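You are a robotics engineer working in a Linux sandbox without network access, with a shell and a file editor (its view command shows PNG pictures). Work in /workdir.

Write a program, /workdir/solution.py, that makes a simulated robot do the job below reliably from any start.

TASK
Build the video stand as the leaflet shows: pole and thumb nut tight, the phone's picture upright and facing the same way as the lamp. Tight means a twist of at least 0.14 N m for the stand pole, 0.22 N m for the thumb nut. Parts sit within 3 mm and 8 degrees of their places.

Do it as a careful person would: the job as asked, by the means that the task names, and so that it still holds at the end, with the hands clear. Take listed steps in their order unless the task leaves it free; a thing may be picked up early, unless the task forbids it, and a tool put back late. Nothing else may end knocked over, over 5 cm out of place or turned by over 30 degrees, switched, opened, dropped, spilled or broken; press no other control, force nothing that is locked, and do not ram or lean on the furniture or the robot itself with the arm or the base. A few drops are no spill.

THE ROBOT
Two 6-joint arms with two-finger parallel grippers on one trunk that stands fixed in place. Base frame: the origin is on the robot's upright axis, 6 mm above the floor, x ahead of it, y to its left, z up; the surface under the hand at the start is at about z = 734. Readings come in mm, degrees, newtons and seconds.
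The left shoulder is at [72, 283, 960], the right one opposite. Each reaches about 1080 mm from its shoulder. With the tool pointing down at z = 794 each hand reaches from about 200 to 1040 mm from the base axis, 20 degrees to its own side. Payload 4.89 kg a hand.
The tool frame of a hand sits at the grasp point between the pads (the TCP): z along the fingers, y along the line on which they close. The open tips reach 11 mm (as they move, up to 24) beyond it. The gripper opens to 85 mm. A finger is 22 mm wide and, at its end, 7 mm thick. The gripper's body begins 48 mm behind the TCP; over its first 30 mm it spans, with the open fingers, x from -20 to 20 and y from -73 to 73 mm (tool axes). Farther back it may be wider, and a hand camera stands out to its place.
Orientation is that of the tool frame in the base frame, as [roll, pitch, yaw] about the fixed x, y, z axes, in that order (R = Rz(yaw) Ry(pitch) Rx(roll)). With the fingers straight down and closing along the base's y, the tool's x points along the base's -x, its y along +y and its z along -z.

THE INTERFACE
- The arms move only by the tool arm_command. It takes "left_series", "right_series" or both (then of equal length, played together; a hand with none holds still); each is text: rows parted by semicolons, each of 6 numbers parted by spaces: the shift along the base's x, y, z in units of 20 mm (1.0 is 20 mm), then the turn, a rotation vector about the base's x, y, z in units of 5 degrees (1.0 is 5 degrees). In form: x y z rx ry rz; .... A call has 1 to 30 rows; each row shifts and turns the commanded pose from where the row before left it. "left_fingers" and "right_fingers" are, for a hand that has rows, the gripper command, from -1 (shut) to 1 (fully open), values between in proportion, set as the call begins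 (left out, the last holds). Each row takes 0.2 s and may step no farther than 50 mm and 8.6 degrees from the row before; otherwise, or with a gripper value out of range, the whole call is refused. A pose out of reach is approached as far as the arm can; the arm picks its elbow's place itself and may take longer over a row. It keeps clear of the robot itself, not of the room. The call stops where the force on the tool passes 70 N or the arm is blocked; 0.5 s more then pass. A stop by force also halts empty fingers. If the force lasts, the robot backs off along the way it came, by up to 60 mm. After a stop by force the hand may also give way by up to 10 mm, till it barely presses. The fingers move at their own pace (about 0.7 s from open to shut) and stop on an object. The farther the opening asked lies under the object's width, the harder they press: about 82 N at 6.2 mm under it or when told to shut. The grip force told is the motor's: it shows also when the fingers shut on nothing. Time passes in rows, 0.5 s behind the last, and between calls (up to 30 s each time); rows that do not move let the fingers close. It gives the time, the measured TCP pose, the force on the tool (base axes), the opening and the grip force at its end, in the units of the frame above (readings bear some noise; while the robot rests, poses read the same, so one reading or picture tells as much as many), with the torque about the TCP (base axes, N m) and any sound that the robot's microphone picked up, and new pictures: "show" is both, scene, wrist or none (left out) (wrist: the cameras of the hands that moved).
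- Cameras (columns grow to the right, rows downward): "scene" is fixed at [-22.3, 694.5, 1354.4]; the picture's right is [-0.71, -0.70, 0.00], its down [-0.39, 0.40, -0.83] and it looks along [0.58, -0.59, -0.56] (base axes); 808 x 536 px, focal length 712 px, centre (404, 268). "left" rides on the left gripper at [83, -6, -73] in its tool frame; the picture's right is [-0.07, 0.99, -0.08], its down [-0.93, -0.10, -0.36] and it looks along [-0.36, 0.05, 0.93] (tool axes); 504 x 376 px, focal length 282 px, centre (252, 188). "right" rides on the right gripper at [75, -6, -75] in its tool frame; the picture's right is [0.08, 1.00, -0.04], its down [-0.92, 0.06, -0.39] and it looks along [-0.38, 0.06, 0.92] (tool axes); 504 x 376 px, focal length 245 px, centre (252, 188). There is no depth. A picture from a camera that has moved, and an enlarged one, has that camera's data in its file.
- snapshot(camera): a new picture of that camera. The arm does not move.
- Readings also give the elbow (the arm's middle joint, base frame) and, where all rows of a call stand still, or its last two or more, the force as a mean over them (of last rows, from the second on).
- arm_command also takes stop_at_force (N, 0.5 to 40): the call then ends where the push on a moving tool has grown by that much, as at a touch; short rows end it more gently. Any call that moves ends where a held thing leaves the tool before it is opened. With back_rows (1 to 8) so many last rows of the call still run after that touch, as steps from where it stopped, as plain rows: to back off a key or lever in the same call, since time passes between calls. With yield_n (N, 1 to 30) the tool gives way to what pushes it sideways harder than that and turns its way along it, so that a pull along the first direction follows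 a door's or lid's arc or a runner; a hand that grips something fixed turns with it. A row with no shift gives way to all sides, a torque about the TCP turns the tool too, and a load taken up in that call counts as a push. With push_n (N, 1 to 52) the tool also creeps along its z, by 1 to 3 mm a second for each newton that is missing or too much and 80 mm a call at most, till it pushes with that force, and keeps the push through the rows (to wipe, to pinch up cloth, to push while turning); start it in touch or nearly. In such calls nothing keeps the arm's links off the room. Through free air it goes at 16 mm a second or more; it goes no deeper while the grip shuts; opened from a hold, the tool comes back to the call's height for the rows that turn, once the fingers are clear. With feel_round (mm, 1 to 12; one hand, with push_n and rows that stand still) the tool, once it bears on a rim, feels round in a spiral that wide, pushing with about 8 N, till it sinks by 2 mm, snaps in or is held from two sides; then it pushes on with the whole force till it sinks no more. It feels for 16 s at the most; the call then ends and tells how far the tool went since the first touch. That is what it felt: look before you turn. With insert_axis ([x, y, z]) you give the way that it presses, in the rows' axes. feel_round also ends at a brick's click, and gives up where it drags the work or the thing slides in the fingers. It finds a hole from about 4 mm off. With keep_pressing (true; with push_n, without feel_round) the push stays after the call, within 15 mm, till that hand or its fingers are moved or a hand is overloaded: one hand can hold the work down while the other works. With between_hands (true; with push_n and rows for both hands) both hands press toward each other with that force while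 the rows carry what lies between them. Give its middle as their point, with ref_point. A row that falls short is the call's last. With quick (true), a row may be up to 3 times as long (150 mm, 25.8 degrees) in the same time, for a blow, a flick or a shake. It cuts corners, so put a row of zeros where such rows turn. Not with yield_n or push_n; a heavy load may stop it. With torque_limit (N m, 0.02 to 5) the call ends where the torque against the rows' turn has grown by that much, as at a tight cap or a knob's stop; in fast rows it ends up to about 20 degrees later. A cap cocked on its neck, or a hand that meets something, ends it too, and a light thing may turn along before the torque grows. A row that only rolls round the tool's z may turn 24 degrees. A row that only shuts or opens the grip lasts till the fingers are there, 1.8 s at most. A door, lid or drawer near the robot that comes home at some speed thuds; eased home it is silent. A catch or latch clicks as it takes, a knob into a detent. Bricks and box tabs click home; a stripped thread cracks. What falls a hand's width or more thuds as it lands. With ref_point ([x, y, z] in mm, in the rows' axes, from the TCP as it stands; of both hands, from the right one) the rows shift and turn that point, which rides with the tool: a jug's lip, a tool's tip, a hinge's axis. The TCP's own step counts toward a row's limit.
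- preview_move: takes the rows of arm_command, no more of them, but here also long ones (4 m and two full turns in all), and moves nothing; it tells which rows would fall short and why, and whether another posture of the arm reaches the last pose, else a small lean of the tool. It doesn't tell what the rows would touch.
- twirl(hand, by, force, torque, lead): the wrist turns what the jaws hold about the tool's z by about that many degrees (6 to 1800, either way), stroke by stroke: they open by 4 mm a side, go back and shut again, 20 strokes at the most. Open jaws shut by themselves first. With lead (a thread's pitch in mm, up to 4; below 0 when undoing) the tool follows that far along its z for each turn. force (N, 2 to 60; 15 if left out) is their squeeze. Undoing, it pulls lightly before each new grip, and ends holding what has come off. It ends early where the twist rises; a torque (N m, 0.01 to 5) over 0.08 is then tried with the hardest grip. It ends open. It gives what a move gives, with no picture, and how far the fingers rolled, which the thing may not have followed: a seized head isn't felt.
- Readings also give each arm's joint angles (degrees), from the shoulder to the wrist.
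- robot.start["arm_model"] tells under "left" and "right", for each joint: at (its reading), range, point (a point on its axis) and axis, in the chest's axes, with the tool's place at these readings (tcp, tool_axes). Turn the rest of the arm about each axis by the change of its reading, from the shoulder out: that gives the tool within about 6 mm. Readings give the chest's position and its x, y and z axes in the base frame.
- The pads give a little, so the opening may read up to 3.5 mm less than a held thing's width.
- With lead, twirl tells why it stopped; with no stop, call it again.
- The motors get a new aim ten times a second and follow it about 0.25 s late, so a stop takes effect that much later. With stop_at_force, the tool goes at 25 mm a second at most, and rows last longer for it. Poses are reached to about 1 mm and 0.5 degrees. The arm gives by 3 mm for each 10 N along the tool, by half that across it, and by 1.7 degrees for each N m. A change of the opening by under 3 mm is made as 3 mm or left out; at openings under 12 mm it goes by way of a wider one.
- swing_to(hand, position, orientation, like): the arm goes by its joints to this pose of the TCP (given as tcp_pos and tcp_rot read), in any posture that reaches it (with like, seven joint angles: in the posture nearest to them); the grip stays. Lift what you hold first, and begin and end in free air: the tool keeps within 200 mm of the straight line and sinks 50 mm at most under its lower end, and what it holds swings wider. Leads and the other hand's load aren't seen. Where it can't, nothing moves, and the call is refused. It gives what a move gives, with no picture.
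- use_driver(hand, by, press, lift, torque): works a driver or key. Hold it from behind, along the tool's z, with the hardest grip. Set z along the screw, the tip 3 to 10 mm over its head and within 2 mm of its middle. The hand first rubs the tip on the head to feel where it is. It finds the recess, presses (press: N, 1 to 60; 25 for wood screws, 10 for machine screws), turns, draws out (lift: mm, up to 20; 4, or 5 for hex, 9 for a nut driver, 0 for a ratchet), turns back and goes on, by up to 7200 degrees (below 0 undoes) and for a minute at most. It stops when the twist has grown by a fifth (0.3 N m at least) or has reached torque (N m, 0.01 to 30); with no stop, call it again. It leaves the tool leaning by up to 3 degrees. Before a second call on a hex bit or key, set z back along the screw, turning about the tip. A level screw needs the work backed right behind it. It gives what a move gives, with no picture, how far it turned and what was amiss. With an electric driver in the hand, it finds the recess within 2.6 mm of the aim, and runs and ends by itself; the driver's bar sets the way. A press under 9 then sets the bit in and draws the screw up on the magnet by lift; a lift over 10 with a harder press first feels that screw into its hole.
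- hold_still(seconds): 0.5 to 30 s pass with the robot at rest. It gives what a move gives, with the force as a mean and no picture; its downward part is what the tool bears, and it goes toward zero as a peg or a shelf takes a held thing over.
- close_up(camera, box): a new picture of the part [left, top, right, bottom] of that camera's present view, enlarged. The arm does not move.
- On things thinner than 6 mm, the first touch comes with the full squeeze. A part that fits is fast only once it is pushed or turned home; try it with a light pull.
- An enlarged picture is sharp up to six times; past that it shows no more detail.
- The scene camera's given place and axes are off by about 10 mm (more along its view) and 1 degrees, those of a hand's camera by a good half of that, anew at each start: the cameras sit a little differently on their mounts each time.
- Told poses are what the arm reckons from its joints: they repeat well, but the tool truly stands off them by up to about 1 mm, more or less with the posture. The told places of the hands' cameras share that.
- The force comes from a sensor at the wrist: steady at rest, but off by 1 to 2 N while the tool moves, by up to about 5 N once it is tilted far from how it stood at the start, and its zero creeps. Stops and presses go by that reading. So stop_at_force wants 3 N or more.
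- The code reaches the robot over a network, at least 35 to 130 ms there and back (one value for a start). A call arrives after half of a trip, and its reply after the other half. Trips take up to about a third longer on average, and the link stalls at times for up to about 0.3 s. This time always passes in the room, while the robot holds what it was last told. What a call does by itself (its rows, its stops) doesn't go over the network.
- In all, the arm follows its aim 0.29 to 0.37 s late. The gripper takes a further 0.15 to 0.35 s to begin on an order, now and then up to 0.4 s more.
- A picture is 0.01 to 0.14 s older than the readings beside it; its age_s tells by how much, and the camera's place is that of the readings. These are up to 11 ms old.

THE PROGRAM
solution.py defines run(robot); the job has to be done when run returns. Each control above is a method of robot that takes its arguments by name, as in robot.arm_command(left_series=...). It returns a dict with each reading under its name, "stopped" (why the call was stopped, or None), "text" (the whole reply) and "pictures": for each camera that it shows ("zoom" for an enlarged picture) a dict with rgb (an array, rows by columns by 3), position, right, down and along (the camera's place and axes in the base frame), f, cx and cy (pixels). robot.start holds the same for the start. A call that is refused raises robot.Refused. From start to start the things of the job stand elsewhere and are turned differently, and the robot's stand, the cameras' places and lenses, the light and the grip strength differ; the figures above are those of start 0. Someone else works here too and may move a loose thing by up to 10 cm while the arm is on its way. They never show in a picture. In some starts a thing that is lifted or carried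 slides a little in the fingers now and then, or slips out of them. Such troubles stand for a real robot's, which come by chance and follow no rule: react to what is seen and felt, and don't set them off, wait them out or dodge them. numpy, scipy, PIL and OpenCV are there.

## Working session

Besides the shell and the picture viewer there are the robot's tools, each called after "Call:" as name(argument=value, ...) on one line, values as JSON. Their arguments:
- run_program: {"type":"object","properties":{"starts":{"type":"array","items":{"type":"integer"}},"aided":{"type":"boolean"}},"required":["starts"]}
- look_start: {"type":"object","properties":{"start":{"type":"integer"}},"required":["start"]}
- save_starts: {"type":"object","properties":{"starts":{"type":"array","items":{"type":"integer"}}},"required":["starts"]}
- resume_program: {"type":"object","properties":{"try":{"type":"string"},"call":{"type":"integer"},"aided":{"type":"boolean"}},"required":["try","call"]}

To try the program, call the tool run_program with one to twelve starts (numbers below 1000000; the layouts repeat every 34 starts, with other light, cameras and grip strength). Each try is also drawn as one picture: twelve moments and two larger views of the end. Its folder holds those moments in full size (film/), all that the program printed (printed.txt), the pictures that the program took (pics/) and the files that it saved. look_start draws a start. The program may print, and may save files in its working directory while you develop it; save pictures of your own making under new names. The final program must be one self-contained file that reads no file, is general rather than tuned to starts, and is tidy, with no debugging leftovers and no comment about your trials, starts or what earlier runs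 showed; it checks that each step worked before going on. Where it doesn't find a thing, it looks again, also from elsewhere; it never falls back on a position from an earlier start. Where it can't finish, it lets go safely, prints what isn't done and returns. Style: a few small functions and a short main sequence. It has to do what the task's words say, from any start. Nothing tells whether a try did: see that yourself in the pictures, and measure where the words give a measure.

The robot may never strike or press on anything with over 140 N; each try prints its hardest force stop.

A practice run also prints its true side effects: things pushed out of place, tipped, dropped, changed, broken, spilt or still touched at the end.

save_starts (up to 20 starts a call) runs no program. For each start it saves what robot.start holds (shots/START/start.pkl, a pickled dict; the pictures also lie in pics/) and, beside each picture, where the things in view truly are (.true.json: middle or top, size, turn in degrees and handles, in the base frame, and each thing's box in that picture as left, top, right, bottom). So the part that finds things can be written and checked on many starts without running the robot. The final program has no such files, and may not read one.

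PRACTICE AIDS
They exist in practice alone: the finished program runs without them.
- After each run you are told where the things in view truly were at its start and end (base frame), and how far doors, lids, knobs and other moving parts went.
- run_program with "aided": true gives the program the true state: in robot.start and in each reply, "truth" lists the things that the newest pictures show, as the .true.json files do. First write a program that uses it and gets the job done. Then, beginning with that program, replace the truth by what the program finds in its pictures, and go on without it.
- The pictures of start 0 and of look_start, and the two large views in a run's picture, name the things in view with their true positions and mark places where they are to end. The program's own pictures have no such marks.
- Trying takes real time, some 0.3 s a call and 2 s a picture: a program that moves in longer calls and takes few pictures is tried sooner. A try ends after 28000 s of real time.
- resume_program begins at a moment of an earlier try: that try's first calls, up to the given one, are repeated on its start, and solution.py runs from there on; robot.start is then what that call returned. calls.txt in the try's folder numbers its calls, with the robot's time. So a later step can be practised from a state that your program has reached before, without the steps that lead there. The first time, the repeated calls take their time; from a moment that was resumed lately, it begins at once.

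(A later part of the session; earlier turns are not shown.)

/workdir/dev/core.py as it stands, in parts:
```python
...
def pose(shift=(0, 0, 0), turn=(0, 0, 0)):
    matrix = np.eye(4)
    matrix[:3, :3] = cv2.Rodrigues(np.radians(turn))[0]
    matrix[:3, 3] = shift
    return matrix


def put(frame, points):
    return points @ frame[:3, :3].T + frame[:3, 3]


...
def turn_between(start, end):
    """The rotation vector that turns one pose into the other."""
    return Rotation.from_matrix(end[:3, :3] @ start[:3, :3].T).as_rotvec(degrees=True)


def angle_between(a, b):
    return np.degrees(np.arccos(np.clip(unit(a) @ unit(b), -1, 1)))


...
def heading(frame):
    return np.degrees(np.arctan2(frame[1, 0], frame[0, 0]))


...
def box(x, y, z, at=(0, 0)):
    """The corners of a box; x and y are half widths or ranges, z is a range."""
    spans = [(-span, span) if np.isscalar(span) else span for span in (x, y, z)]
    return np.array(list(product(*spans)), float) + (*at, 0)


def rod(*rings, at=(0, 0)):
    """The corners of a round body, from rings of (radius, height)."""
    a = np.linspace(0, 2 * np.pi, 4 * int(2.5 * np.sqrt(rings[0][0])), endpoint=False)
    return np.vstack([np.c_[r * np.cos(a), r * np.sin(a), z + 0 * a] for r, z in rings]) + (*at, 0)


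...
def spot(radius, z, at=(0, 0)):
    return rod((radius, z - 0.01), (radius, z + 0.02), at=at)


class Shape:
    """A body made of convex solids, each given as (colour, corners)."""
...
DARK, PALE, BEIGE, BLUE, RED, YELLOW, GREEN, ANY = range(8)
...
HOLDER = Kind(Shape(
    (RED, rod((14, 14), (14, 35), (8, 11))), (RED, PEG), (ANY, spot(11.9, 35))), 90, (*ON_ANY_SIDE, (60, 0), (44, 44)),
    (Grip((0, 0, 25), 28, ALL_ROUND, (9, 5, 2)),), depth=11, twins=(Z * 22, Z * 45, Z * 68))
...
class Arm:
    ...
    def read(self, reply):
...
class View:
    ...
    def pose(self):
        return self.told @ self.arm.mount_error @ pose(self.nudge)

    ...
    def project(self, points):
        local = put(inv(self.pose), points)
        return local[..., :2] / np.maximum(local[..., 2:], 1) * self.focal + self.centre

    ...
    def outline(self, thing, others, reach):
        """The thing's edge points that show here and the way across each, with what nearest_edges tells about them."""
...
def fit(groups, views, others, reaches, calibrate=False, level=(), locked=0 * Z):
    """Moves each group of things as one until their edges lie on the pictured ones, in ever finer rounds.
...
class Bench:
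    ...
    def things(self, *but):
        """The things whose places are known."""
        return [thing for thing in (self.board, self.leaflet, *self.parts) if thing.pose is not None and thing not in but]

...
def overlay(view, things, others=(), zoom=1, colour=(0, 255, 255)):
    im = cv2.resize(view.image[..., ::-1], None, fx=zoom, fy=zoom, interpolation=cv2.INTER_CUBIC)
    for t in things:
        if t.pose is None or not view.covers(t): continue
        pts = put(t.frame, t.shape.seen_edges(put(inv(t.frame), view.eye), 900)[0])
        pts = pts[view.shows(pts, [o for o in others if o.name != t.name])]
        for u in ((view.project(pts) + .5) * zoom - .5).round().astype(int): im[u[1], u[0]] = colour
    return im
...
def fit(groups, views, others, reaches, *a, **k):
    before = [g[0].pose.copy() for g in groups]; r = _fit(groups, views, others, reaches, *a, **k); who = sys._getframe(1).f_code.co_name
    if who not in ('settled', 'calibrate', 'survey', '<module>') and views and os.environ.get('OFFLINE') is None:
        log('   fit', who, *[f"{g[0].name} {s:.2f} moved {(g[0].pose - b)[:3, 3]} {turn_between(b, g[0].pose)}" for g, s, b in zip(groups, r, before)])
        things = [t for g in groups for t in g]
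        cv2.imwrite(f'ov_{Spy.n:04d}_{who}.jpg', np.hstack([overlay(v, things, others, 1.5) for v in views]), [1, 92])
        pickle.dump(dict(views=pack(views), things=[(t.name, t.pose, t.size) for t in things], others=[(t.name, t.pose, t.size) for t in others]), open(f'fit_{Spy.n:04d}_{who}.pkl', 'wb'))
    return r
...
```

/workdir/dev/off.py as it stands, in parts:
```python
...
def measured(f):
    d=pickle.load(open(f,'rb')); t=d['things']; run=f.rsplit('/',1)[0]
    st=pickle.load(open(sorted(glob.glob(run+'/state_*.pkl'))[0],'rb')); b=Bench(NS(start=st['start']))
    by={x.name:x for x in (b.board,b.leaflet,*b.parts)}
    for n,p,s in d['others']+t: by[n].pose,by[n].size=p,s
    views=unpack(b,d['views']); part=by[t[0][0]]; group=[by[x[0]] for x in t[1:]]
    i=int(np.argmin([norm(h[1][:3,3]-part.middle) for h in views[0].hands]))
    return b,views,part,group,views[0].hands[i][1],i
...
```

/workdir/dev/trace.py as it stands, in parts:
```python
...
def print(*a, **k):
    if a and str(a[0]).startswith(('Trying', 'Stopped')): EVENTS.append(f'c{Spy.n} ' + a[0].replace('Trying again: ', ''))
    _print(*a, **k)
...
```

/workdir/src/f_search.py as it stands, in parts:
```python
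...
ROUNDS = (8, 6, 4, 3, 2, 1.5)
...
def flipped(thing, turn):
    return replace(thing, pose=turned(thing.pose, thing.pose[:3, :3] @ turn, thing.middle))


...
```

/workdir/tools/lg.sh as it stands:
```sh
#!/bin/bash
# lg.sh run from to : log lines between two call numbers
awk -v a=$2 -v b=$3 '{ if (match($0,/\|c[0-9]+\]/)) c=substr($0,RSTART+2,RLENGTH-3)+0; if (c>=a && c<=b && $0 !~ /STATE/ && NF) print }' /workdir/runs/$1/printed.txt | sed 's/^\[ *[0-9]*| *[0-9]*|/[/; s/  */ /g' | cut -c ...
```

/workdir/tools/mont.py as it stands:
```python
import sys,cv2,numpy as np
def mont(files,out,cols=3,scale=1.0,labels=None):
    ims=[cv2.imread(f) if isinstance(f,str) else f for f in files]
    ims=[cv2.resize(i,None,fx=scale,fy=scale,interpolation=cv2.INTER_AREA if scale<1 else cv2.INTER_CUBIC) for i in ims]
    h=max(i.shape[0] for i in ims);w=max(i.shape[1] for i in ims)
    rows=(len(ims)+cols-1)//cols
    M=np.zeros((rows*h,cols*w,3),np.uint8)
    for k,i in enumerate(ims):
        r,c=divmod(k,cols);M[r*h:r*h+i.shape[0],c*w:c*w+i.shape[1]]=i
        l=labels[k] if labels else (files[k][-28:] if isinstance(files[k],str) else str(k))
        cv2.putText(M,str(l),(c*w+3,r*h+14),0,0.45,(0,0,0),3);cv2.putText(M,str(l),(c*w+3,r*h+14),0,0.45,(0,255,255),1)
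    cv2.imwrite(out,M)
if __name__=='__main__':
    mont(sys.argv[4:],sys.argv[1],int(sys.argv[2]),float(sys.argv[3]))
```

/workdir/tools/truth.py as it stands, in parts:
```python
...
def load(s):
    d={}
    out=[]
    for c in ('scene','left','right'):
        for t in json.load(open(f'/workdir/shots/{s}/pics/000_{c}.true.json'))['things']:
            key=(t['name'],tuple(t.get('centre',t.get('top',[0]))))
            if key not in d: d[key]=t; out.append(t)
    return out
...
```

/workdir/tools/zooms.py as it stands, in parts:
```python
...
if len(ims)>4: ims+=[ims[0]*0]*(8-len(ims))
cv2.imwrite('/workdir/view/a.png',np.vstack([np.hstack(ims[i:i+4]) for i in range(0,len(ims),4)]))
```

```bash
cd /workdir && tools/lg.sh 034_start14 391 533 170 | cut -c1-170 | head -70; ls runs/034_start14 | grep -E "fit_0(39|4|5[0-3])" | tr '\n' ' '
```

```text
[c391] fit sits phone cradle 0.66 moved [ 0. 0.7 -0.2] [ 1.2 -0.6 0. ] cross bar 0.50 moved [-0.1 0. -0.2] [-0. 0. -0.]
The phone cradle is in its place.
[c391] ===== microphone holder
[c397] sight microphone holder 2 views [ 0.4 -0.3 0.1 -2.8 0. ]
[c398] grasp microphone holder right cost 1.3 w 26.1 lean 0/0 err [ 0.4 -0.3 0.1 -2.8 0. ]
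[c402] fit grasp microphone holder 0.62 moved [-0.2 -0.2 0.3] [-0. -0. 2.5]
[c408] held d [-0.3 -0. -0.3] F [-0.1, -0.2, 1.5] M [0.02, -0.01, 0.03] open 26.0 84.7
[c416] fit worth microphone holder 0.57 moved [0.3 0.1 0.1] [-0.1 -0.4 8.6]
[c416] fit worth microphone holder 0.57 moved [0.3 0.1 0.1] [-0.1 -0.4 8.6]
[c416] fit worth microphone holder 0.25 moved [ 5. -0.7 -0.2] [-0.7 -2.2 4.4]
[c416] fit worth microphone holder 0.19 moved [13. -2.9 8.2] [ -9.8 -30.9 5.3]
[c416] fit worth microphone holder 0.05 moved [ 2.5 -0.3 -1. ] [-1.2 -3.8 3.3]
[c416] fit worth microphone holder 0.04 moved [-0.5 1.5 3.8] [-0.1 -0.2 0.8]
[c416] fit measure microphone holder 0.58 moved [ 0. -0. -0.] [-0. -0. 0.7] microphone's riser 0.55 moved [-0.1 -0.1 -0.5] [-0. -0. 0.5]
[c418] lowered 8.0 d [ 0.1 -0. 8. ] F [-0.3, -0.8, 1.5] M [0.09, -0.02, 0.04] open 26.0 84.8
[c425] fit worth microphone holder 0.57 moved [ 0.3 -0.3 -0.3] [-0. -0.1 1.1]
[c425] fit worth microphone holder 0.58 moved [ 0.6 -0.2 -0.2] [-0.2 -0.4 9.2]
[c425] fit worth microphone holder 0.24 moved [ 5.3 -2.1 1.7] [-3.6 -7.3 4.5]
[c425] fit worth microphone holder 0.19 moved [12.4 -5.2 7.7] [-14.3 -28.9 3.8]
[c425] fit worth microphone holder 0.05 moved [ 2.9 -0.7 -1.5] [-1.7 -3.6 3.6]
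[c425] fit worth microphone holder 0.03 moved [-4.3 2.8 3. ] [ 2.7 5.2 -4. ]
[c425] fit measure microphone holder 0.58 moved [ 0. -0. -0.] [0. 0. 0.9] microphone's riser 0.57 moved [-0.1 -0.2 -0.3] [ 0. -0. -0.7]
[c428] lowered 8.2 d [ 0.4 -0.2 8.2] F [-0.1, -0.3, 1.7] M [0.08, -0.02, 0.04] open 26.0 84.7
[c435] fit worth microphone holder 0.59 moved [ 0.2 -0.2 0.1] [-0. -0. -0.3]
[c435] fit worth microphone holder 0.59 moved [ 0.7 -0.4 -0.1] [-0.1 -0.4 8.6]
[c435] fit worth microphone holder 0.24 moved [ 5. -1.8 0. ] [-1.1 -2.5 7.3]
[c435] fit worth microphone holder 0.18 moved [12.7 -5.7 7.6] [-15.1 -28.8 4.3]
[c435] fit worth microphone holder 0.05 moved [ 4.2 -1.3 -1.4] [-2.9 -5.9 3.8]
[c435] fit worth microphone holder 0.03 moved [-3.4 2.5 3.3] [ 2. 4.1 -0.2]
[c435] fit measure microphone holder 0.58 moved [ 0. 0. -0.] [0. 0. 0.9] microphone's riser 0.57 moved [ 0.3 -0.1 -0.2] [ 0. -0. -0.1]
[c440] lowered 8.5 d [0. 0.5 8.5] F [-0.4, -0.3, 1.0] M [0.05, 0.01, 0.04] open 26.0 84.9
[c447] fit worth microphone holder 0.57 moved [-0.5 -0. 0.1] [-0. -0.1 -0.3]
[c447] fit worth microphone holder 0.57 moved [ 0.2 -0.4 -0. ] [-0.2 -0.3 7.7]
[c447] fit worth microphone holder 0.23 moved [ 5.1 -2.3 2.1] [-4. -8.4 8.4]
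[c447] fit worth microphone holder 0.19 moved [12.3 -5.6 7.8] [-14.6 -29.1 2.9]
[c447] fit worth microphone holder 0.05 moved [ 3.5 -1.2 -1.4] [-2.6 -5.2 3.7]
[c447] fit worth microphone holder 0.03 moved [-4.6 3.2 2.7] [ 3.2 6.3 -1.4]
[c447] fit measure microphone holder 0.57 moved [-0. -0. -0.] [0. 0. 1.4] microphone's riser 0.56 moved [-0.1 -0. 0.3] [-0. -0. 0.1]
[c452] lowered 8.1 d [0.5 0.2 8.1] F [0.7, -0.2, 1.0] M [0.03, 0.02, 0.02] open 26.0 84.6
[c459] fit worth microphone holder 0.59 moved [0.4 0.1 0.2] [-0. -0.1 -0. ]
[c459] fit worth microphone holder 0.58 moved [ 0.5 -0.3 0.1] [-0.2 -0.3 8. ]
[c459] fit worth microphone holder 0.24 moved [ 4.6 -1.6 0.8] [-1.7 -3.8 7.5]
[c459] fit worth microphone holder 0.19 moved [12.3 -4.9 8. ] [-13.9 -28.7 2.7]
[c459] fit worth microphone holder 0.05 moved [ 3.6 -1.6 -1.7] [-2.3 -4.9 3.7]
[c459] fit worth microphone holder 0.03 moved [-5.2 3.5 2.8] [3.8 7.9 3.2]
[c459] fit measure microphone holder 0.58 moved [ 0. -0. -0.] [0. 0.1 0.3] microphone's riser 0.57 moved [ 0.1 -0.1 -0.1] [-0. -0. -0.2]
[c463] lowered 8.6 d [ 0.1 -0.8 8.6] F [-0.4, -0.8, 0.9] M [0.01, -0.08, 0.04] open 26.0 84.1
[c470] fit worth microphone holder 0.58 moved [-0.1 -0.1 -0.3] [-0. -0. 0.]
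[c470] fit worth microphone holder 0.58 moved [ 0.5 -0.4 -0.2] [-0.2 -0.3 8.8]
[c470] fit worth microphone holder 0.24 moved [ 4.6 -2.1 1.6] [-3.1 -6.1 5. ]
[c470] fit worth microphone holder 0.19 moved [12.4 -5.8 7.7] [-14.7 -29.2 1.2]
[c470] fit worth microphone holder 0.05 moved [ 2.8 -0.7 -1.4] [-1.9 -3.9 1.7]
[c470] fit worth microphone holder 0.03 moved [-4.4 2.7 3.1] [ 2.5 5.1 -1.9]
[c470] fit measure microphone holder 0.58 moved [ 0. -0. -0.1] [0. 0.1 0.6] microphone's riser 0.57 moved [-0. -0. -0.2] [-0. -0. 0.1]
[c475] lowered 8.4 d [0.8 0.6 8.4] F [-0.1, -0.5, 1.5] M [0.14, -0.05, 0.04] open 26.0 84.5
Trying again: the microphone holder did not go in.
[c476] set_down microphone holder [573.1 -36.9 750.7] tilt 0
[c482] fit worth microphone holder 0.60 moved [-0.4 0. 0.4] [-0. 0.1 -0.8]
[c482] fit worth microphone holder 0.59 moved [0.2 0.1 0.1] [ 0. -0.1 -1.8]
[c482] fit worth microphone holder 0.27 moved [3.6 1.8 2.4] [ 2.4 -6.3 2.9]
[c482] fit worth microphone holder 0.19 moved [9.3 4.5 5.8] [ 7.5 -18.8 7.2]
[c482] fit worth microphone holder 0.05 moved [ 2.2 1.1 -0.7] [ 1.6 -3.9 3.6]
[c482] fit worth microphone holder 0.04 moved [-5. -2.7 2.7] [-2.4 6.9 -2.1]
[c482] fit measure microphone holder 0.61 moved [ 0.1 0. -0. ] [ 0. -0. -0.9]
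[c487] lowered 0.3 d [0.2 0.4 0.3] F [-0.5, -1.1, 1.7] M [0.16, -0.09, 0.03] open 26.0 84.6
[c497] fit locate_bar cross bar 0.58 moved [-0.1 0.1 1. ] [-0. 0. 0.2]
[c503] sight microphone holder 2 views [ 0.5 -0.7 0.5 -2.6 0. ]
[c503] grasp microphone holder right cost 1.4 w 26.1 lean 0/0 err [ 0.5 -0.7 0.5 -2.6 0. ]
[c507] fit grasp microphone holder 0.66 moved [-0. -0.1 0.3] [ 0. -0. -0.7]
[c510] held d [ 0.5 0.3 -0.2] F [-0.1, 0.0, 0.8] M [0.01, -0.03, 0.03] open 25.2 84.4
fit_0391_sits.pkl fit_0402_grasp.pkl fit_0416_measure.pkl fit_0416_worth.pkl fit_0425_measure.pkl fit_0425_worth.pkl fit_0435_measure.pkl fit_0435_worth.pkl fit_0447_measure.pkl fit_0447_worth.pkl fit_0459_measure.pkl fit_0459_worth.pkl fit_0470_measure.pkl fit_0470_worth.pkl fit_0482_measure.pkl fit_0482_worth.pkl fit_0497_locate_bar.pkl fit_0507_grasp.pkl fit_0517_measure.pkl fit_0517_worth.pkl fit_0527_measure.pkl fit_0527_worth.pkl fit_0533_sits.pkl 
```

```bash
cd /workdir && cat dev/hooks.py | head -150; tools/lg.sh 034_start14 510 533 170 | grep -v "0\.[012][0-9] moved"
```

```text
# ================================================================ dev hooks
import time, pickle, os, sys, json
np.set_printoptions(precision=1, suppress=True, linewidth=220)
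T0 = time.time()
def log(*a): print(f"[{time.time()-T0:5.0f}|{time.process_time():4.0f}|c{Spy.n}]", *a, flush=True)
class Spy:
    n = 0; truth = {}; last = None
    def __init__(s, robot):
        s._r = robot; s.Refused = robot.Refused; s.start = dict(robot.start); s.note(robot.start)
    def note(s, r):
        ts = r.get('truth') or []
        for name in {t['name'] for t in ts}:
            new = [t for t in ts if t['name'] == name]
            if name == 'riser' and len(new) == 1:
                old = Spy.truth.get(name, [])
                old = sorted(old, key=lambda t: -norm(np.subtract(t['centre'], new[0]['centre'])))[:1]
                new += [t for t in old if norm(np.subtract(t['centre'], new[0]['centre'])) > 15]
            Spy.truth[name] = new
    def __getattr__(s, name):
        def call(**kw):
            r = getattr(s._r, name)(**kw); Spy.n += 1; s.note(r); Spy.last = r if 'left_moment' in r else Spy.last
            if name not in ('close_up', 'snapshot'):
                extra = [l for l in r['text'].split('\n') if l and not l.startswith(('t:', 'left_', 'right_', 'chest', 'left joints allow', 'right joints allow', 'truth')) and 'stops so far' not in l]
                extra = [l.replace('the force on the tool changed by as much as was asked', 'touch').replace("; the commanded pose now lies on the row's line, as far along as the tool got", '') for l in extra]
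                if extra and not (len(extra) == 1 and extra[0].endswith('touch')): log('   <', name, [k for k in kw if 'series' not in k], ' | '.join(extra)[:400])
            return r
        return call
def pack(views):
    return [dict(side=v.arm.side, told=v.told, focal=v.focal, centre=v.centre, grain=v.grain, white=v.arm.white, mount_error=v.arm.mount_error,
                 png=cv2.imencode('.png', v.image)[1], hands=[(OPENING.get(id(s), 85), f) for s, f in v.hands]) for v in views]
OPENING = {}
_hand_shape = hand_shape
def hand_shape(*o):
    s = _hand_shape(*o); OPENING[id(s)] = o[0]; return s
def slim(start):
    st = dict(start); st['pictures'] = {k: dict(v, rgb=None) for k, v in start['pictures'].items()}; return st
def overlay(view, things, others=(), zoom=1, colour=(0, 255, 255)):
    im = cv2.resize(view.image[..., ::-1], None, fx=zoom, fy=zoom, interpolation=cv2.INTER_CUBIC)
    for t in things:
        if t.pose is None or not view.covers(t): continue
        pts = put(t.frame, t.shape.seen_edges(put(inv(t.frame), view.eye), 900)[0])
        pts = pts[view.shows(pts, [o for o in others if o.name != t.name])]
        for u in ((view.project(pts) + .5) * zoom - .5).round().astype(int): im[u[1], u[0]] = colour
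    return im
def true_of(thing, truth=None):
    name = 'riser' if 'riser' in thing.name else {'leaflet': 'video stand leaflet', 'work board': 'beige work board'}.get(thing.name, thing.name)
    ts = (truth or Spy.truth).get(name)
    return min(ts, key=lambda t: norm(t['centre'] - thing.middle)) if ts else None
def error_of(thing, truth=None):
    t = true_of(thing, truth)
    if t is None: return None
    d = thing.middle - t['centre']; sym = thing.kind.symmetry; tilt = angle_between(thing.pose[:3, 2], Z)
    dy = 0 if sym == ROUND or t.get('tilt', 0) > 10 else (heading(thing.pose) - t['yaw'] + sym / 2) % sym - sym / 2
    return np.r_[d, dy, tilt - t.get('tilt', 0)]
def save_state(bench, tag):
    d = dict(call=Spy.n, start=slim(bench.robot.start), things=[(t.pose, t.size, t.fitted) for t in (bench.board, bench.leaflet, *bench.parts)],
             arms=[dict({k: v for k, v in vars(a).items() if k not in ('robot', 'load')}, load=a.load and bench.parts.index(a.load)) for a in bench.arms])
    pickle.dump(d, open(f'state_{tag}.pkl', 'wb')); log('STATE', tag)
def load_state(robot, path):
    d = pickle.load(open(path, 'rb')); robot.start = d['start']; bench = Bench(robot); Spy.n = d['call']
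    for t, v in zip((bench.board, bench.leaflet, *bench.parts), d['things']): t.pose, t.size, t.fitted = v
    for a, v in zip(bench.arms, d['arms']): vars(a).update(v); a.load = None if v['load'] is None else bench.parts[v['load']]
    return bench
def report(bench, *things):
    bench.robot.snapshot(camera='scene')
    for t in things: log('   err', t.name, error_of(t), 'tilt %.1f' % angle_between(t.pose[:3, 2], Z), (true_of(t) or {}).get('foot_top_z'))
def feel(arm, tag, goal=None):
    r = Spy.last; h = arm.side
    log(tag, 'd', (arm.tool - goal)[:3, 3] if goal is not None else arm.tool[:3, 3], 'F', r[h + '_wrist_force'], 'M', r[h + '_moment'], 'open', r[h + '_opening'], r[h + '_grip_force'])
_fit = fit; SHOT = [0]
def fit(groups, views, others, reaches, *a, **k):
    before = [g[0].pose.copy() for g in groups]; r = _fit(groups, views, others, reaches, *a, **k); who = sys._getframe(1).f_code.co_name
    if who not in ('settled', 'calibrate', 'survey', '<module>') and views and os.environ.get('OFFLINE') is None:
        log('   fit', who, *[f"{g[0].name} {s:.2f} moved {(g[0].pose - b)[:3, 3]} {turn_between(b, g[0].pose)}" for g, s, b in zip(groups, r, before)])
        things = [t for g in groups for t in g]
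        cv2.imwrite(f'ov_{Spy.n:04d}_{who}.jpg', np.hstack([overlay(v, things, others, 1.5) for v in views]), [1, 92])
        pickle.dump(dict(views=pack(views), things=[(t.name, t.pose, t.size) for t in things], others=[(t.name, t.pose, t.size) for t in others]), open(f'fit_{Spy.n:04d}_{who}.pkl', 'wb'))
    return r
def truly(bench, *things):
    bench.robot.snapshot(camera='scene')
    log('   TRUE', *[f"{t.name[-6:]} {u['centre']} y{u.get('yaw')} t{u.get('tilt')} {u.get('foot_top_z', u.get('top_z'))};" for t in things for u in [true_of(t)] if u])
[c510] held d [ 0.5 0.3 -0.2] F [-0.1, 0.0, 0.8] M [0.01, -0.03, 0.03] open 25.2 84.4
[c517] fit worth microphone holder 0.58 moved [-0.3 -0.2 0.1] [-0. -0.3 -3.4]
[c517] fit worth microphone holder 0.58 moved [-0.3 -0.2 0.1] [-0. -0.3 -3.4]
[c517] fit measure microphone holder 0.58 moved [-0. -0. -0.] [-0. 0. -0.3] microphone's riser 0.56 moved [-0.4 -0.2 -0.6] [-0. -0. -0.3]
[c520] lowered 8.2 d [-0. 0. 8.2] F [-0.2, -0.7, 1.2] M [0.08, 0.03, 0.04] open 25.2 84.5
[c527] fit worth microphone holder 0.59 moved [ 0.5 0.3 -0.3] [-0. -0.3 6.8]
[c527] fit worth microphone holder 0.58 moved [ 0.3 0.1 -0.2] [ 0. -0.6 3.1]
[c527] fit measure microphone holder 0.60 moved [ 0.1 -0. -0. ] [ 0. -0.1 0.2] microphone's riser 0.58 moved [ 0.4 0.2 -0.2] [-0. -0. 0.2]
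[c529] lowered -0.2 d [ 0.3 0. -0.2] F [-0.9, -1.0, 1.0] M [0.15, -0.1, 0.03] open 25.2 83.9
[c533] fit sits microphone holder 0.60 moved [-0.4 0.4 -0.2] [ 0.4 -0.2 -0.2] microphone's riser 0.53 moved [-0.1 0. 0.1] [ 0. -0. 0.1]
The microphone holder is in its place.
[c533] ===== video lamp
```

```bash
cd /workdir && cat tools/inhand.py; ls runs/034_start14/pics | sed -n 300,306p; ls runs/ | tail -30 | tr '\n' ' '; df -h . | tail -1
```

```text
import pickle,glob,numpy as np,sys
np.set_printoptions(precision=1,suppress=True,linewidth=200)
for f in sorted(glob.glob(f'runs/{sys.argv[1]}/fit_*_measure.pkl')):
    d=pickle.load(open(f,'rb')); t=d['things']
    if sys.argv[2] not in t[0][0] or len(t)<2: continue
    P=t[0][1]; tools=[h[1] for h in d['views'][0]['hands']]
    T=min(tools,key=lambda T:np.linalg.norm(T[:3,3]-P[:3,3]))
    H=np.linalg.inv(T)@P; Q=t[1][1]; L=np.linalg.inv(Q)@P
    print(f[5:-12],'origin in tool',H[:3,3],'axis',np.degrees(H[:2,2]),'tool tilt',np.degrees(T[:2,2]),'parent',Q[:3,3],'%.1f'%np.degrees(np.arctan2(Q[1,0],Q[0,0])),'rel',L[:3,3],'k %.3f'%t[0][2])
684_zoom.png
695_zoom.json
695_zoom.png
696_zoom.json
696_zoom.png
702_zoom.json
702_zoom.png
024_start2 025_start0 025_start1 025_start21 025_start33 025_start9 026_start0 026_start1 026_start21 026_start33 026_start9 028_start1 028_start10 028_start16 028_start21 028_start3 029_start1 030_start11 030_start12 030_start5 030_start6 030_start7 031_start7 032_start7 033_start7 034_start13 034_start14 034_start15 034_start17 034_start18 /dev/vda        252G  5.9G   76G   8% /
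```

```bash
cd /workdir && cat > dev/t_yaw.py <<'EOF'
from off import *
import re
def peg_score(part,views,others):
    s=[]
    for v in views:
        pts,ac,off,w=v.outline(part,others,1.5)
        z=put(inv(part.frame),pts)[:,2]<10.5
        s.append((w*np.exp(-(off/0.35)**2))[z].sum()/max(1,z.sum()))
    return s
for run in sys.argv[1:]:
    txt=open(f'/workdir/runs/{run}/printed.txt').read()
    for f in sorted(glob.glob(f'/workdir/runs/{run}/fit_*_measure.pkl')):
        d=pickle.load(open(f,'rb'))
        if d['things'][0][0]!='microphone holder' or len(d['things'])<2: continue
        b,views,part,group,T,i=measured(f); n=int(f.split('fit_')[1][:4])
        low=next((m for m in re.finditer(r'\|c(\d+)\] +lowered (\S+)',txt) if int(m[1])>n),None)
        prof=[np.mean(peg_score(flipped(part,Z*a),views,b.things())) for a in range(-15,16,3)]
        print(run,n,'low',low and low[2],'yaw in tool %.1f'%(heading(inv(T)@part.pose)%90),'riser-bar %.1f'%((heading(group[0].pose)-heading(b.parts[2].pose)+45)%90-45),'riser %.1f'%heading(group[0].pose),(np.array(prof)*100).round().astype(int))
EOF
cd dev && python t_yaw.py 034_start14 030_start5 034_start15 034_start17 034_start18 034_start13 030_start6 030_start7 030_start11 030_start12 028_start1 028_start3 028_start10 028_start16 028_start21
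```

```text
034_start14 416 low 8.0 yaw in tool 20.7 riser-bar 0.0 riser -46.1 [26 26 27 29 31 38 28 27 24 23 18]
034_start14 425 low 8.2 yaw in tool 19.9 riser-bar 0.0 riser -46.8 [26 28 32 37 35 42 32 25 22 19 17]
034_start14 435 low 8.5 yaw in tool 20.5 riser-bar 0.0 riser -46.9 [26 29 30 34 34 38 28 27 23 20 19]
034_start14 447 low 8.1 yaw in tool 20.9 riser-bar 0.0 riser -46.8 [26 33 31 37 32 36 26 26 21 19 18]
034_start14 459 low 8.6 yaw in tool 20.6 riser-bar 0.0 riser -47.0 [24 27 33 38 36 39 29 27 22 17 13]
034_start14 470 low 8.4 yaw in tool 20.6 riser-bar 0.0 riser -46.9 [22 29 33 35 35 38 29 26 20 19 18]
034_start14 517 low 8.2 yaw in tool 48.7 riser-bar 0.0 riser -47.0 [11 16 23 30 31 34 27 19 24 19 24]
034_start14 527 low -0.2 yaw in tool 41.7 riser-bar 0.0 riser -46.8 [31 29 34 40 47 52 41 33 31 25 20]
030_start5 413 low 8.1 yaw in tool 81.0 riser-bar 0.0 riser -152.3 [17 13 11 12 15 23 27 11  7  8  8]
030_start5 423 low 8.1 yaw in tool 80.2 riser-bar 0.0 riser -152.2 [18 15 14 19 18 28 24 18 14 11 14]
030_start5 433 low 8.7 yaw in tool 78.2 riser-bar 0.0 riser -152.3 [ 8  8 11  9 18 25 19  9  6  9  8]
030_start5 445 low 8.6 yaw in tool 80.3 riser-bar 0.0 riser -152.2 [13 14 13 13 17 27 20 14 12 16 13]
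030_start5 454 low 8.5 yaw in tool 80.2 riser-bar 0.0 riser -152.3 [15 15 14 15 21 24 26 17 13 11  6]
030_start5 466 low 8.6 yaw in tool 79.5 riser-bar 0.0 riser -152.4 [18 14 13 16 21 29 24 13 12 12  8]
030_start5 517 low 8.2 yaw in tool 52.3 riser-bar 0.0 riser -152.3 [24 23 22 23 24 27 20 24 24 18 17]
030_start5 527 low -0.5 yaw in tool 47.1 riser-bar 0.0 riser -152.3 [22 18 23 24 22 23 24 17 13 10 12]
034_start15 479 low -0.5 yaw in tool 51.7 riser-bar 0.0 riser -19.4 [39 37 31 27 22 32 39 32 25 29 32]
034_start17 456 low -0.4 yaw in tool 62.9 riser-bar 0.0 riser -50.6 [22 20 25 27 22 24 23 11 11 22 26]
034_start18 495 low -1.3 yaw in tool 3.4 riser-bar 0.0 riser -81.1 [10 10 10 12 18 26 16  6  6  5  6]
034_start13 454 low -0.6 yaw in tool 4.5 riser-bar 0.0 riser -154.1 [11 16 25 30 22 21 14 15 19  8  4]
030_start6 481 low -0.6 yaw in tool 72.6 riser-bar 0.0 riser -136.2 [ 7 12 13 13 21 29 29 26 18 12 11]
030_start7 422 low -0.5 yaw in tool 88.7 riser-bar 0.0 riser -75.8 [11 12 11 12 16 25 21 18 14 17 18]
030_start11 420 low -0.6 yaw in tool 56.9 riser-bar 0.0 riser -45.9 [25 28 27 34 49 43 21 16 18 21 14]
030_start12 478 low -0.4 yaw in tool 7.5 riser-bar 0.0 riser -119.4 [19 21 19 23 20 22 19 20 20 21 20]
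028_start1 681 low -0.6 yaw in tool 82.7 riser-bar 0.0 riser -136.5 [10 12 14 20 28 33 35 26 16 16 13]
028_start3 402 low -1.0 yaw in tool 62.2 riser-bar 0.0 riser -133.5 [13 15 15 29 38 45 25 18 18 14 14]
028_start10 425 low 7.4 yaw in tool 70.3 riser-bar 0.0 riser -89.9 [ 2 24 43 33 41 40 25 19 20 11 10]
028_start10 437 low -0.5 yaw in tool 71.5 riser-bar 0.0 riser -89.8 [ 4 19 29 28 28 43 29 30 20 17 12]
028_start16 472 low -0.3 yaw in tool 85.3 riser-bar 0.0 riser -163.3 [21 20 22 25 25 29 34 35 31 34 24]
028_start21 435 low -0.3 yaw in tool 43.2 riser-bar 0.0 riser -139.5 [33 32 33 39 35 46 33 29 26 25 19]
```

```bash
cd /workdir/dev && cat > t_yaw2.py <<'EOF'
from off import *
rows=[]
for a in sys.argv[1:]:
    run,n=a.split(':'); b,views,part,group,T,i=measured(f'/workdir/runs/{run}/fit_{int(n):04d}_measure.pkl'); row=[]
    for v in views:
        z=7*v.grain
        c=v.project(put(part.frame,Z*12)); 
        for things in [],[part]:
            im=overlay(v,things,b.things(),z); u=(c+.5)*z-.5
            row.append(cv2.getRectSubPix(im,(300,300),(float(u[0]),float(u[1]))))
        print(a,v.arm.side,'grain %.2f'%v.grain,'elev %.0f'%(90-angle_between(v.eye-part.pose[:3,3],Z)), 'holder' if b.arms[i] is v.arm else '')
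    rows.append(np.hstack(row))
cv2.imwrite('/workdir/view/a.png',np.vstack(rows))
EOF
python t_yaw2.py 034_start14:416 034_start14:527 030_start5:413 030_start5:527
```

```text
034_start14:416 left grain 0.27 elev 26 
034_start14:416 right grain 0.27 elev 54 holder
034_start14:527 left grain 0.27 elev 26 
034_start14:527 right grain 0.27 elev 55 holder
030_start5:413 left grain 0.27 elev 27 
030_start5:413 right grain 0.27 elev 57 holder
030_start5:527 left grain 0.27 elev 57 holder
030_start5:527 right grain 0.27 elev 20 
```

View /workdir/view/a.png

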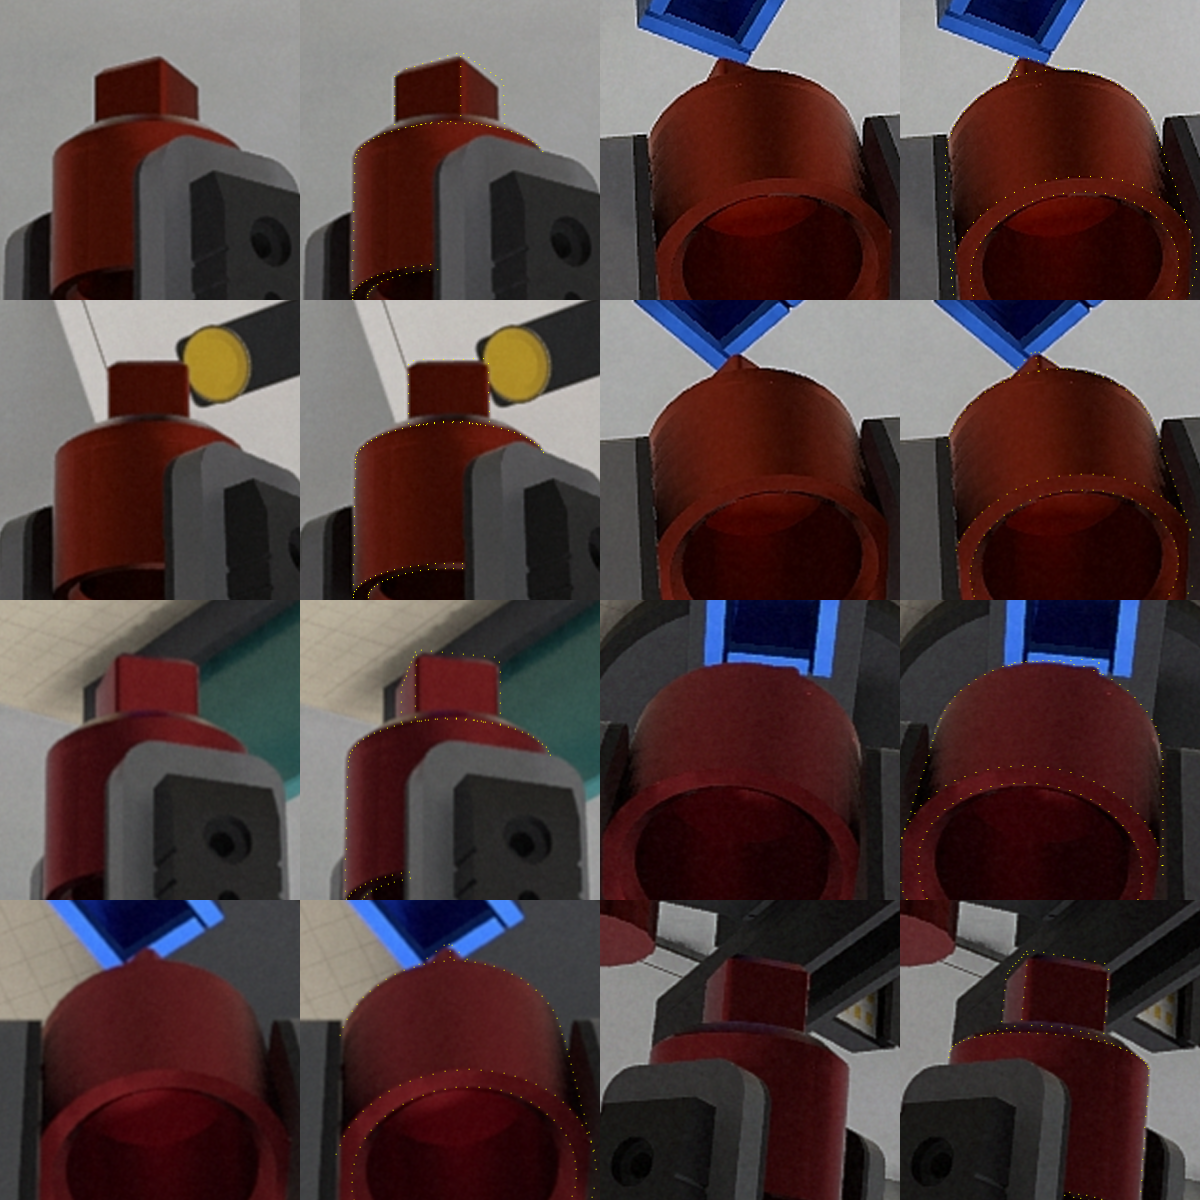

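```bash
cd /workdir/dev && cat > t_yaw3.py <<'EOF'
from off import *
import re
runs='034_start14 030_start5 034_start15 034_start17 034_start18 034_start13 030_start6 030_start7 030_start11 030_start12 028_start1 028_start3 028_start10 028_start16 028_start21'.split()
def kind(h,c,inner=True,z0=0):
    s=[(RED, rod((14, 14), (14, 35), (8, 11))), (RED, np.r_[box(h,h-c,(z0+c,11)),box(h-c,h,(z0+c,11)),box(h-c,h-c,(z0,11))] if c else box(h,h,(0,11))), (ANY, spot(11.9, 35))]
    if inner and c: s.append((RED,box(h-c/2,h-c/2,(z0+c,11))))
    return replace(HOLDER,shape=Shape(*s))
K={a:kind(*a) for a in eval(sys.argv[1])}
def peg_score(part,views,others):
    s=[]
    for v in views:
        pts,ac,off,w=v.outline(part,others,1.5)
        z=put(inv(part.frame),pts)[:,2]<10.5
        s+=list((w*np.exp(-(off/0.3)**2))[z])
    return np.mean(s)
S={a:[] for a in K}
for run in runs:
    txt=open(f'/workdir/runs/{run}/printed.txt').read()
    for f in sorted(glob.glob(f'/workdir/runs/{run}/fit_*_measure.pkl')):
        d=pickle.load(open(f,'rb'))
        if d['things'][0][0]!='microphone holder' or len(d['things'])<2: continue
        b,views,part,group,T,i=measured(f); n=int(f.split('fit_')[1][:4])
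        low=next((m for m in re.finditer(r'\|c(\d+)\] +lowered (\S+)',txt) if int(m[1])>n),None); out=[]
        for a,k in K.items():
            ys=[]
            for y0 in (-8,0,8):
                p=flipped(replace(part,kind=k),Z*y0); 
                for _ in range(2): s,=fit([[p]],views,b.things(),ROUNDS[1:]+(1,1)*_,locked=np.cross(T[:3,1],part.pose[:3,2]))
                ys.append(turn_between(part.pose,p.pose)[2])
                if y0==0: S[a].append(peg_score(p,views,b.things()))
            out.append('%5.1f %5.1f %5.1f (%2d)'%(*ys,100*S[a][-1]))
        print('%-12s %d %5s |'%(run,n,low[2]),' | '.join(out))
print({a:round(np.mean(s),3) for a,s in S.items()})
EOF
time python t_yaw3.py "[(5.9,0),(6,0.7),(6,1.0),(6,1.0,False)]"
```

```text
034_start14  416   8.0 |   0.3   0.3   0.2 (35) |  -2.2  -2.2  -2.1 (51) |  -3.2  -3.0  -2.9 (63) |  -4.6  -4.5  -4.1 (74)
034_start14  425   8.2 |   0.5   0.7   0.4 (38) |  -3.5  -3.4  -3.1 (58) |  -4.0  -3.9  -3.7 (59) |  -5.0  -4.9  -4.7 (67)
034_start14  435   8.5 |   0.6   0.6   0.4 (35) |  -2.3  -2.3  -2.3 (54) |  -3.6  -3.5  -3.2 (55) |  -4.6  -4.4  -4.1 (61)
034_start14  447   8.1 |   0.5   0.5   0.4 (31) |  -1.5  -1.5  -1.8 (54) |  -2.2  -2.2  -1.9 (56) |  -4.6  -4.3  -4.1 (62)
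034_start14  459   8.6 |   0.0  -0.1  -0.1 (28) |  -2.5  -2.7  -2.7 (59) |  -3.5  -3.2  -3.1 (63) |  -4.8  -4.5  -4.1 (71)
034_start14  470   8.4 |   0.1   0.3   0.0 (31) |  -2.1  -2.0  -2.0 (60) |  -2.5  -2.4  -2.4 (60) |  -5.4  -5.2  -4.7 (67)
034_start14  517   8.2 |   0.1   0.2   1.5 (31) |   9.1   9.3   9.2 (56) |   8.0   8.3   8.2 (67) |   6.6   6.6   6.5 (79)
034_start14  527  -0.2 |  -0.0  -0.0   0.1 (50) |   0.3   0.1   0.1 (65) |  -0.4  -0.1   0.0 (63) |  -0.5  -0.2   0.0 (83)
030_start5   413   8.1 |   1.4   1.9   2.2 (25) |   1.7   2.0   2.2 (28) |   2.0   2.4   5.1 (32) |  -2.2   0.7   1.7 (37)
030_start5   423   8.1 |   0.5   0.6   0.4 (23) |   0.7   0.8   0.9 (33) |  -4.8   1.6   1.4 (40) |  -7.5   1.0   1.3 (41)
030_start5   433   8.7 |  -1.0  -1.0  -1.0 (23) |  -2.3  -2.3  -2.2 (33) |  -1.1  -1.0  -1.1 (40) |  -9.1  -1.5  -1.6 (35)
030_start5   445   8.6 |   0.3   0.4   0.5 (19) |  -0.0  -0.0  -0.1 (33) |  -3.9  -0.9  -0.5 (39) |  -4.6  -3.6  -1.2 (50)
030_start5   454   8.5 |   0.5   0.4   0.5 (21) |   0.6   0.5   1.0 (32) |  -0.8   0.7   0.4 (40) |  -4.7  -1.2   0.4 (41)
030_start5   466   8.6 |  -0.0   0.4   0.6 (21) |  -1.6  -1.5  -1.3 (39) |  -5.3  -1.0  -0.8 (41) |  -8.2  -1.2  -0.5 (47)
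030_start5   517   8.2 |  -0.1  -0.3  -0.3 (23) |   0.5   0.5   0.7 (33) |   1.7   1.6   1.5 (44) |   4.6   5.2   5.1 (50)
030_start5   527  -0.5 |  -0.4  -0.4  -0.1 (22) |   0.2  -3.5  -2.2 (34) |  -3.3  -3.2  -1.3 (44) |  -1.7  -0.3  -0.1 (44)
034_start15  479  -0.5 |   0.1   0.8   0.7 (35) |  -0.2  -0.3  -0.3 (54) |  -0.6  -0.4  -0.4 (49) |  -1.8  -1.8  -1.4 (57)
034_start17  456  -0.4 |   0.6   0.2  -0.1 (32) |   2.0   1.9   1.3 (40) |   1.7   2.3   1.3 (42) |   0.6  -0.1   9.3 (56)
034_start18  495  -1.3 |   0.4  -0.1   0.2 (24) |  -0.7  -0.6  -0.8 (35) |  -0.1  -0.3  -0.3 (37) |   1.0   0.7   1.0 (33)
034_start13  454  -0.6 |   0.2   0.3   0.2 (20) |  -0.7  -0.5  -0.5 (44) |  -4.5  -4.0  -3.8 (44) |  -7.0  -7.2  -7.0 (38)
030_start6   481  -0.6 |  -0.1  -0.4  -0.3 (34) |   0.3   0.4   0.1 (42) |   0.1  -0.1  -0.2 (43) |  -0.0  -0.4   0.3 (53)
030_start7   422  -0.5 |   0.1  -0.2  -0.1 (21) |  -1.2  -1.1  -1.3 (44) |  -0.5  -0.4  -0.3 (59) |  -0.1  -0.1   0.2 (62)
030_start11  420  -0.6 |  -0.4  -0.2  -0.3 (37) |  -0.7  -0.7  -0.7 (36) |  -1.4  -1.6  -1.4 (37) |  -1.8  -1.6  -1.7 (42)
030_start12  478  -0.4 |   0.4   0.2   0.1 (18) |  -0.0  -0.5  -0.2 (49) |  -1.3  -1.3  -1.0 (58) |  -2.5  -1.5  -1.2 (62)
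028_start1   681  -0.6 |   0.9   0.8   0.7 (32) |   0.6   0.8   0.1 (29) |   0.5   0.4   0.3 (33) |   1.0   1.2   0.9 (28)
028_start3   402  -1.0 |   0.0   0.2   0.0 (45) |  -0.5  -0.6  -0.6 (48) |  -0.3  -0.7  -0.4 (42) |  -0.9   0.4  -1.1 (52)
028_start10  425   7.4 |  -0.3  -0.1  -0.0 (20) |  -1.0  -1.1  -0.8 (33) |  -3.3  -3.1  -3.3 (33) |  -6.0  -3.2  -3.9 (40)
028_start10  437  -0.5 |   0.1  -0.1   0.0 (28) |   0.1  -0.1   0.0 (46) |  -0.5  -1.2  -1.7 (54) |  -2.8  -2.5  -2.4 (67)
028_start16  472  -0.3 |   2.3   2.3   7.0 (39) |   1.8   2.0   7.0 (38) |   0.8   1.0   1.2 (43) |  -0.3  -0.7  -0.6 (33)
028_start21  435  -0.3 |  -0.1  -0.0   0.0 (55) |   0.2  -0.3   0.3 (54) |  -0.5  -0.0  -0.3 (56) |  -0.7  -0.9  -0.7 (70)
{(5.9, 0): np.float64(0.304), (6, 0.7): np.float64(0.443), (6, 1.0): np.float64(0.483), (6, 1.0, False): np.float64(0.54)}
real	0m31.566s
user	0m31.749s
sys	0m0.124s
```

```bash
cd /workdir/dev && (python t_yaw3.py "[(5.9,1.0,False),(6,1.2,False),(6,1.4,False),(5.9,1.2,False),(6,1.2),(6,1.4)]" > /tmp/y1.txt & python t_yaw3.py "[(6,1.2,False,0.3),(6,1.2,False,-0.3),(6.1,1.3,False),(5.8,1.0,False),(5.9,1.2),(5.9,1.0,False,0.3)]" > /tmp/y2.txt; wait; tail -qn1 /tmp/y1.txt /tmp/y2.txt; cut -c1-23,49-73,124-175 /tmp/y1.txt | head -30)
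```

```text
{(5.9, 1.0, False): np.float64(0.568), (6, 1.2, False): np.float64(0.552), (6, 1.4, False): np.float64(0.514), (5.9, 1.2, False): np.float64(0.535), (6, 1.2): np.float64(0.457), (6, 1.4): np.float64(0.423)}
{(6, 1.2, False, 0.3): np.float64(0.474), (6, 1.2, False, -0.3): np.float64(0.493), (6.1, 1.3, False): np.float64(0.527), (5.8, 1.0, False): np.float64(0.542), (5.9, 1.2): np.float64(0.433), (5.9, 1.0, False, 0.3): np.float64(0.522)}
034_start14  416   8.0 |  -5.1  -4.9  -4.6 (71) |  -3.8  -3.9  -3.6 (57) |  -4.2  -4.1  -4.1 (49)
034_start14  425   8.2 |  -5.7  -5.4  -4.6 (61) |  -4.2  -4.3  -3.8 (52) |  -4.7  -4.2  -3.9 (44)
034_start14  435   8.5 |  -4.7  -4.3  -4.3 (53) |  -3.8  -3.6  -3.5 (46) |  -3.8  -3.2  -2.9 (38)
034_start14  447   8.1 |  -4.7  -4.4  -4.0 (58) |  -2.9  -2.8  -2.6 (47) |  -3.7  -3.6  -2.9 (40)
034_start14  459   8.6 |  -5.0  -4.8  -4.3 (67) |  -3.9  -3.5  -3.4 (55) |  -4.3  -4.2  -3.9 (47)
034_start14  470   8.4 |  -5.6  -5.4  -4.8 (61) |  -2.7  -2.6  -2.8 (54) |  -4.0  -4.1  -3.8 (45)
034_start14  517   8.2 |   6.7   6.8   6.7 (76) |   7.9   7.8   8.0 (60) |   8.0   8.0   8.2 (48)
034_start14  527  -0.2 |  -0.6  -0.1   0.2 (68) |  -1.1  -0.0   0.2 (51) |  -0.0   0.3   0.2 (45)
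030_start5   413   8.1 |   1.6   2.3   1.8 (36) |   4.6   4.4   4.8 (31) |   3.6   3.6   6.0 (29)
030_start5   423   8.1 |  -6.5   0.3   0.5 (44) |  -4.7   1.4   1.6 (41) |  -2.3   1.7   2.0 (34)
030_start5   433   8.7 |  -8.5  -3.7  -4.1 (38) |  -0.9  -0.8  -0.8 (36) |  -4.8  -0.2  -0.1 (36)
030_start5   445   8.6 |  -4.9  -3.9  -3.4 (50) |  -4.5  -4.2  -3.8 (49) |  -4.1  -3.5  -3.4 (39)
030_start5   454   8.5 |  -4.8  -2.3   0.1 (53) |  -4.6  -0.2   0.0 (40) |  -3.0   1.5   1.6 (36)
030_start5   466   8.6 |  -6.7  -3.9  -3.2 (52) |  -6.0  -1.8  -1.2 (39) |  -5.9  -4.1  -3.9 (40)
030_start5   517   8.2 |   3.2   4.4   4.4 (41) |   1.9   2.0   2.1 (42) |   2.3   2.6   2.5 (38)
030_start5   527  -0.5 |  -0.9  -0.7  -0.6 (51) |  -2.6  -3.1  -2.8 (39) |  -1.9  -1.8  -1.6 (31)
034_start15  479  -0.5 |  -1.8  -1.6  -1.5 (52) |  -0.5  -0.3  -0.3 (45) |  -0.1  -0.1  -0.1 (37)
034_start17  456  -0.4 |   0.3   0.4   9.1 (59) |  -0.0   0.3  -1.7 (40) |   1.4   1.4   0.6 (40)
034_start18  495  -1.3 |  -1.3  -1.1  -0.7 (44) |  -0.3   0.0  -0.5 (38) |   0.1  -0.2  -0.5 (39)
034_start13  454  -0.6 |  -6.8  -6.9  -6.6 (55) |  -4.4  -4.3  -4.1 (50) |  -5.0  -5.6  -4.3 (51)
030_start6   481  -0.6 |  -0.5   0.5   0.4 (54) |  -0.5  -0.5  -0.3 (41) |   0.4   0.6   0.6 (43)
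030_start7   422  -0.5 |  -0.3  -0.1  -0.3 (72) |   0.0   0.1   0.0 (63) |  -0.1  -0.1  -0.0 (58)
030_start11  420  -0.6 |  -2.1  -2.0  -2.0 (45) |  -1.9  -1.9  -2.1 (33) |  -1.6  -1.3  -1.4 (34)
030_start12  478  -0.4 |  -0.7  -0.5  -0.9 (57) |  -0.3  -0.2  -0.1 (48) |  -0.3  -0.2  -0.2 (47)
028_start1   681  -0.6 |   0.6   0.8   0.4 (32) |  -0.5  -0.3  -0.2 (32) |  -0.5  -0.2  -0.6 (28)
028_start3   402  -1.0 |  -0.7  -0.7  -1.0 (62) |  -1.2  -0.9   0.2 (42) |   0.1   0.2  -0.5 (46)
028_start10  425   7.4 |  -5.6  -5.5  -5.3 (52) |  -5.4  -3.6  -4.3 (36) |  -6.1  -6.5  -5.9 (45)
028_start10  437  -0.5 |  -3.9  -3.6  -3.7 (72) |  -4.8  -4.4  -4.8 (63) |  -4.9  -5.1  -4.8 (61)
028_start16  472  -0.3 |  -1.5  -1.5  -1.2 (38) |   0.6   0.8   1.0 (40) |   0.5   0.9   0.8 (37)
028_start21  435  -0.3 |   0.5  -1.1  -1.0 (66) |  -0.8  -1.0  -1.0 (47) |  -0.1  -0.4   0.1 (51)
```

```bash
cd /workdir && sed -n 392,400p runs/034_start14/calls.txt | cut -c1-200; grep -c close_up runs/034_start14/calls.txt; ls runs/034_start14/pics/*zoom.png | wc -l; grep "sight microphone holder" runs/03[04]_*/printed.txt runs/028*/printed.txt | sed 's/printed.txt.*|c/ c/; s/  */ /g'
```

```text
392 962.3 s arm_command
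393 963.4 s hold_still
394 963.5 s close_up
395 966.6 s arm_command
396 967.7 s hold_still
397 967.9 s close_up
398 975.1 s arm_command
399 976.9 s arm_command
400 979.3 s arm_command
169
169
runs/030_start11/ c401] sight microphone holder 2 views [-0.3 0.3 -1.2 0.1 0. ]
runs/030_start12/ c369] sight microphone holder 2 views [-0.4 0.6 0.6 0.9 0. ]
runs/030_start12/ c388] sight microphone holder 2 views LOST
runs/030_start12/ c434] sight microphone holder 2 views [-0.6 0.4 0.4 0. 0. ]
runs/030_start12/ c463] sight microphone holder 2 views [-0.5 0.5 0.2 -4.7 0. ]
runs/030_start5/ c395] sight microphone holder 2 views [-0.3 0.8 -0.2 -4.5 0. ]
runs/030_start5/ c499] sight microphone holder 2 views [-0. -0.1 -0.1 3.2 0. ]
runs/030_start6/ c464] sight microphone holder 2 views [-0.6 1. -0.3 -0.4 0. ]
runs/030_start7/ c403] sight microphone holder 2 views [-0.3 0.4 -0.2 -1.5 0. ]
runs/034_start13/ c438] sight microphone holder 2 views [0.1 0. 0.5 8.7 0. ]
runs/034_start14/ c397] sight microphone holder 2 views [ 0.4 -0.3 0.1 -2.8 0. ]
runs/034_start14/ c503] sight microphone holder 2 views [ 0.5 -0.7 0.5 -2.6 0. ]
runs/034_start15/ c462] sight microphone holder 2 views [ 0.3 0.5 0.4 -5.9 0. ]
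runs/034_start17/ c438] sight microphone holder 2 views [ 0.1 -0.6 0. 5.4 0. ]
runs/034_start18/ c433] sight microphone holder 2 views LOST
runs/034_start18/ c479] sight microphone holder 2 views [ 0.4 -0.2 0.6 0. -0.9]
runs/028_start1/ c662] sight microphone holder 2 views [ 0.7 -1.1 -0.2 0. -2. ]
runs/028_start10/ c406] sight microphone holder 2 views [-0.3 -0.4 0.1 0.8 -2. ]
runs/028_start16/ c454] sight microphone holder 2 views [ 0. 0.4 0.3 -4.5 0. ]
runs/028_start21/ c417] sight microphone holder 2 views [-0.3 0.3 0.6 2.3 0. ]
runs/028_start3/ c383] sight microphone holder 2 views [ 0.4 0.6 -0.5 -1.2 0. ]
```

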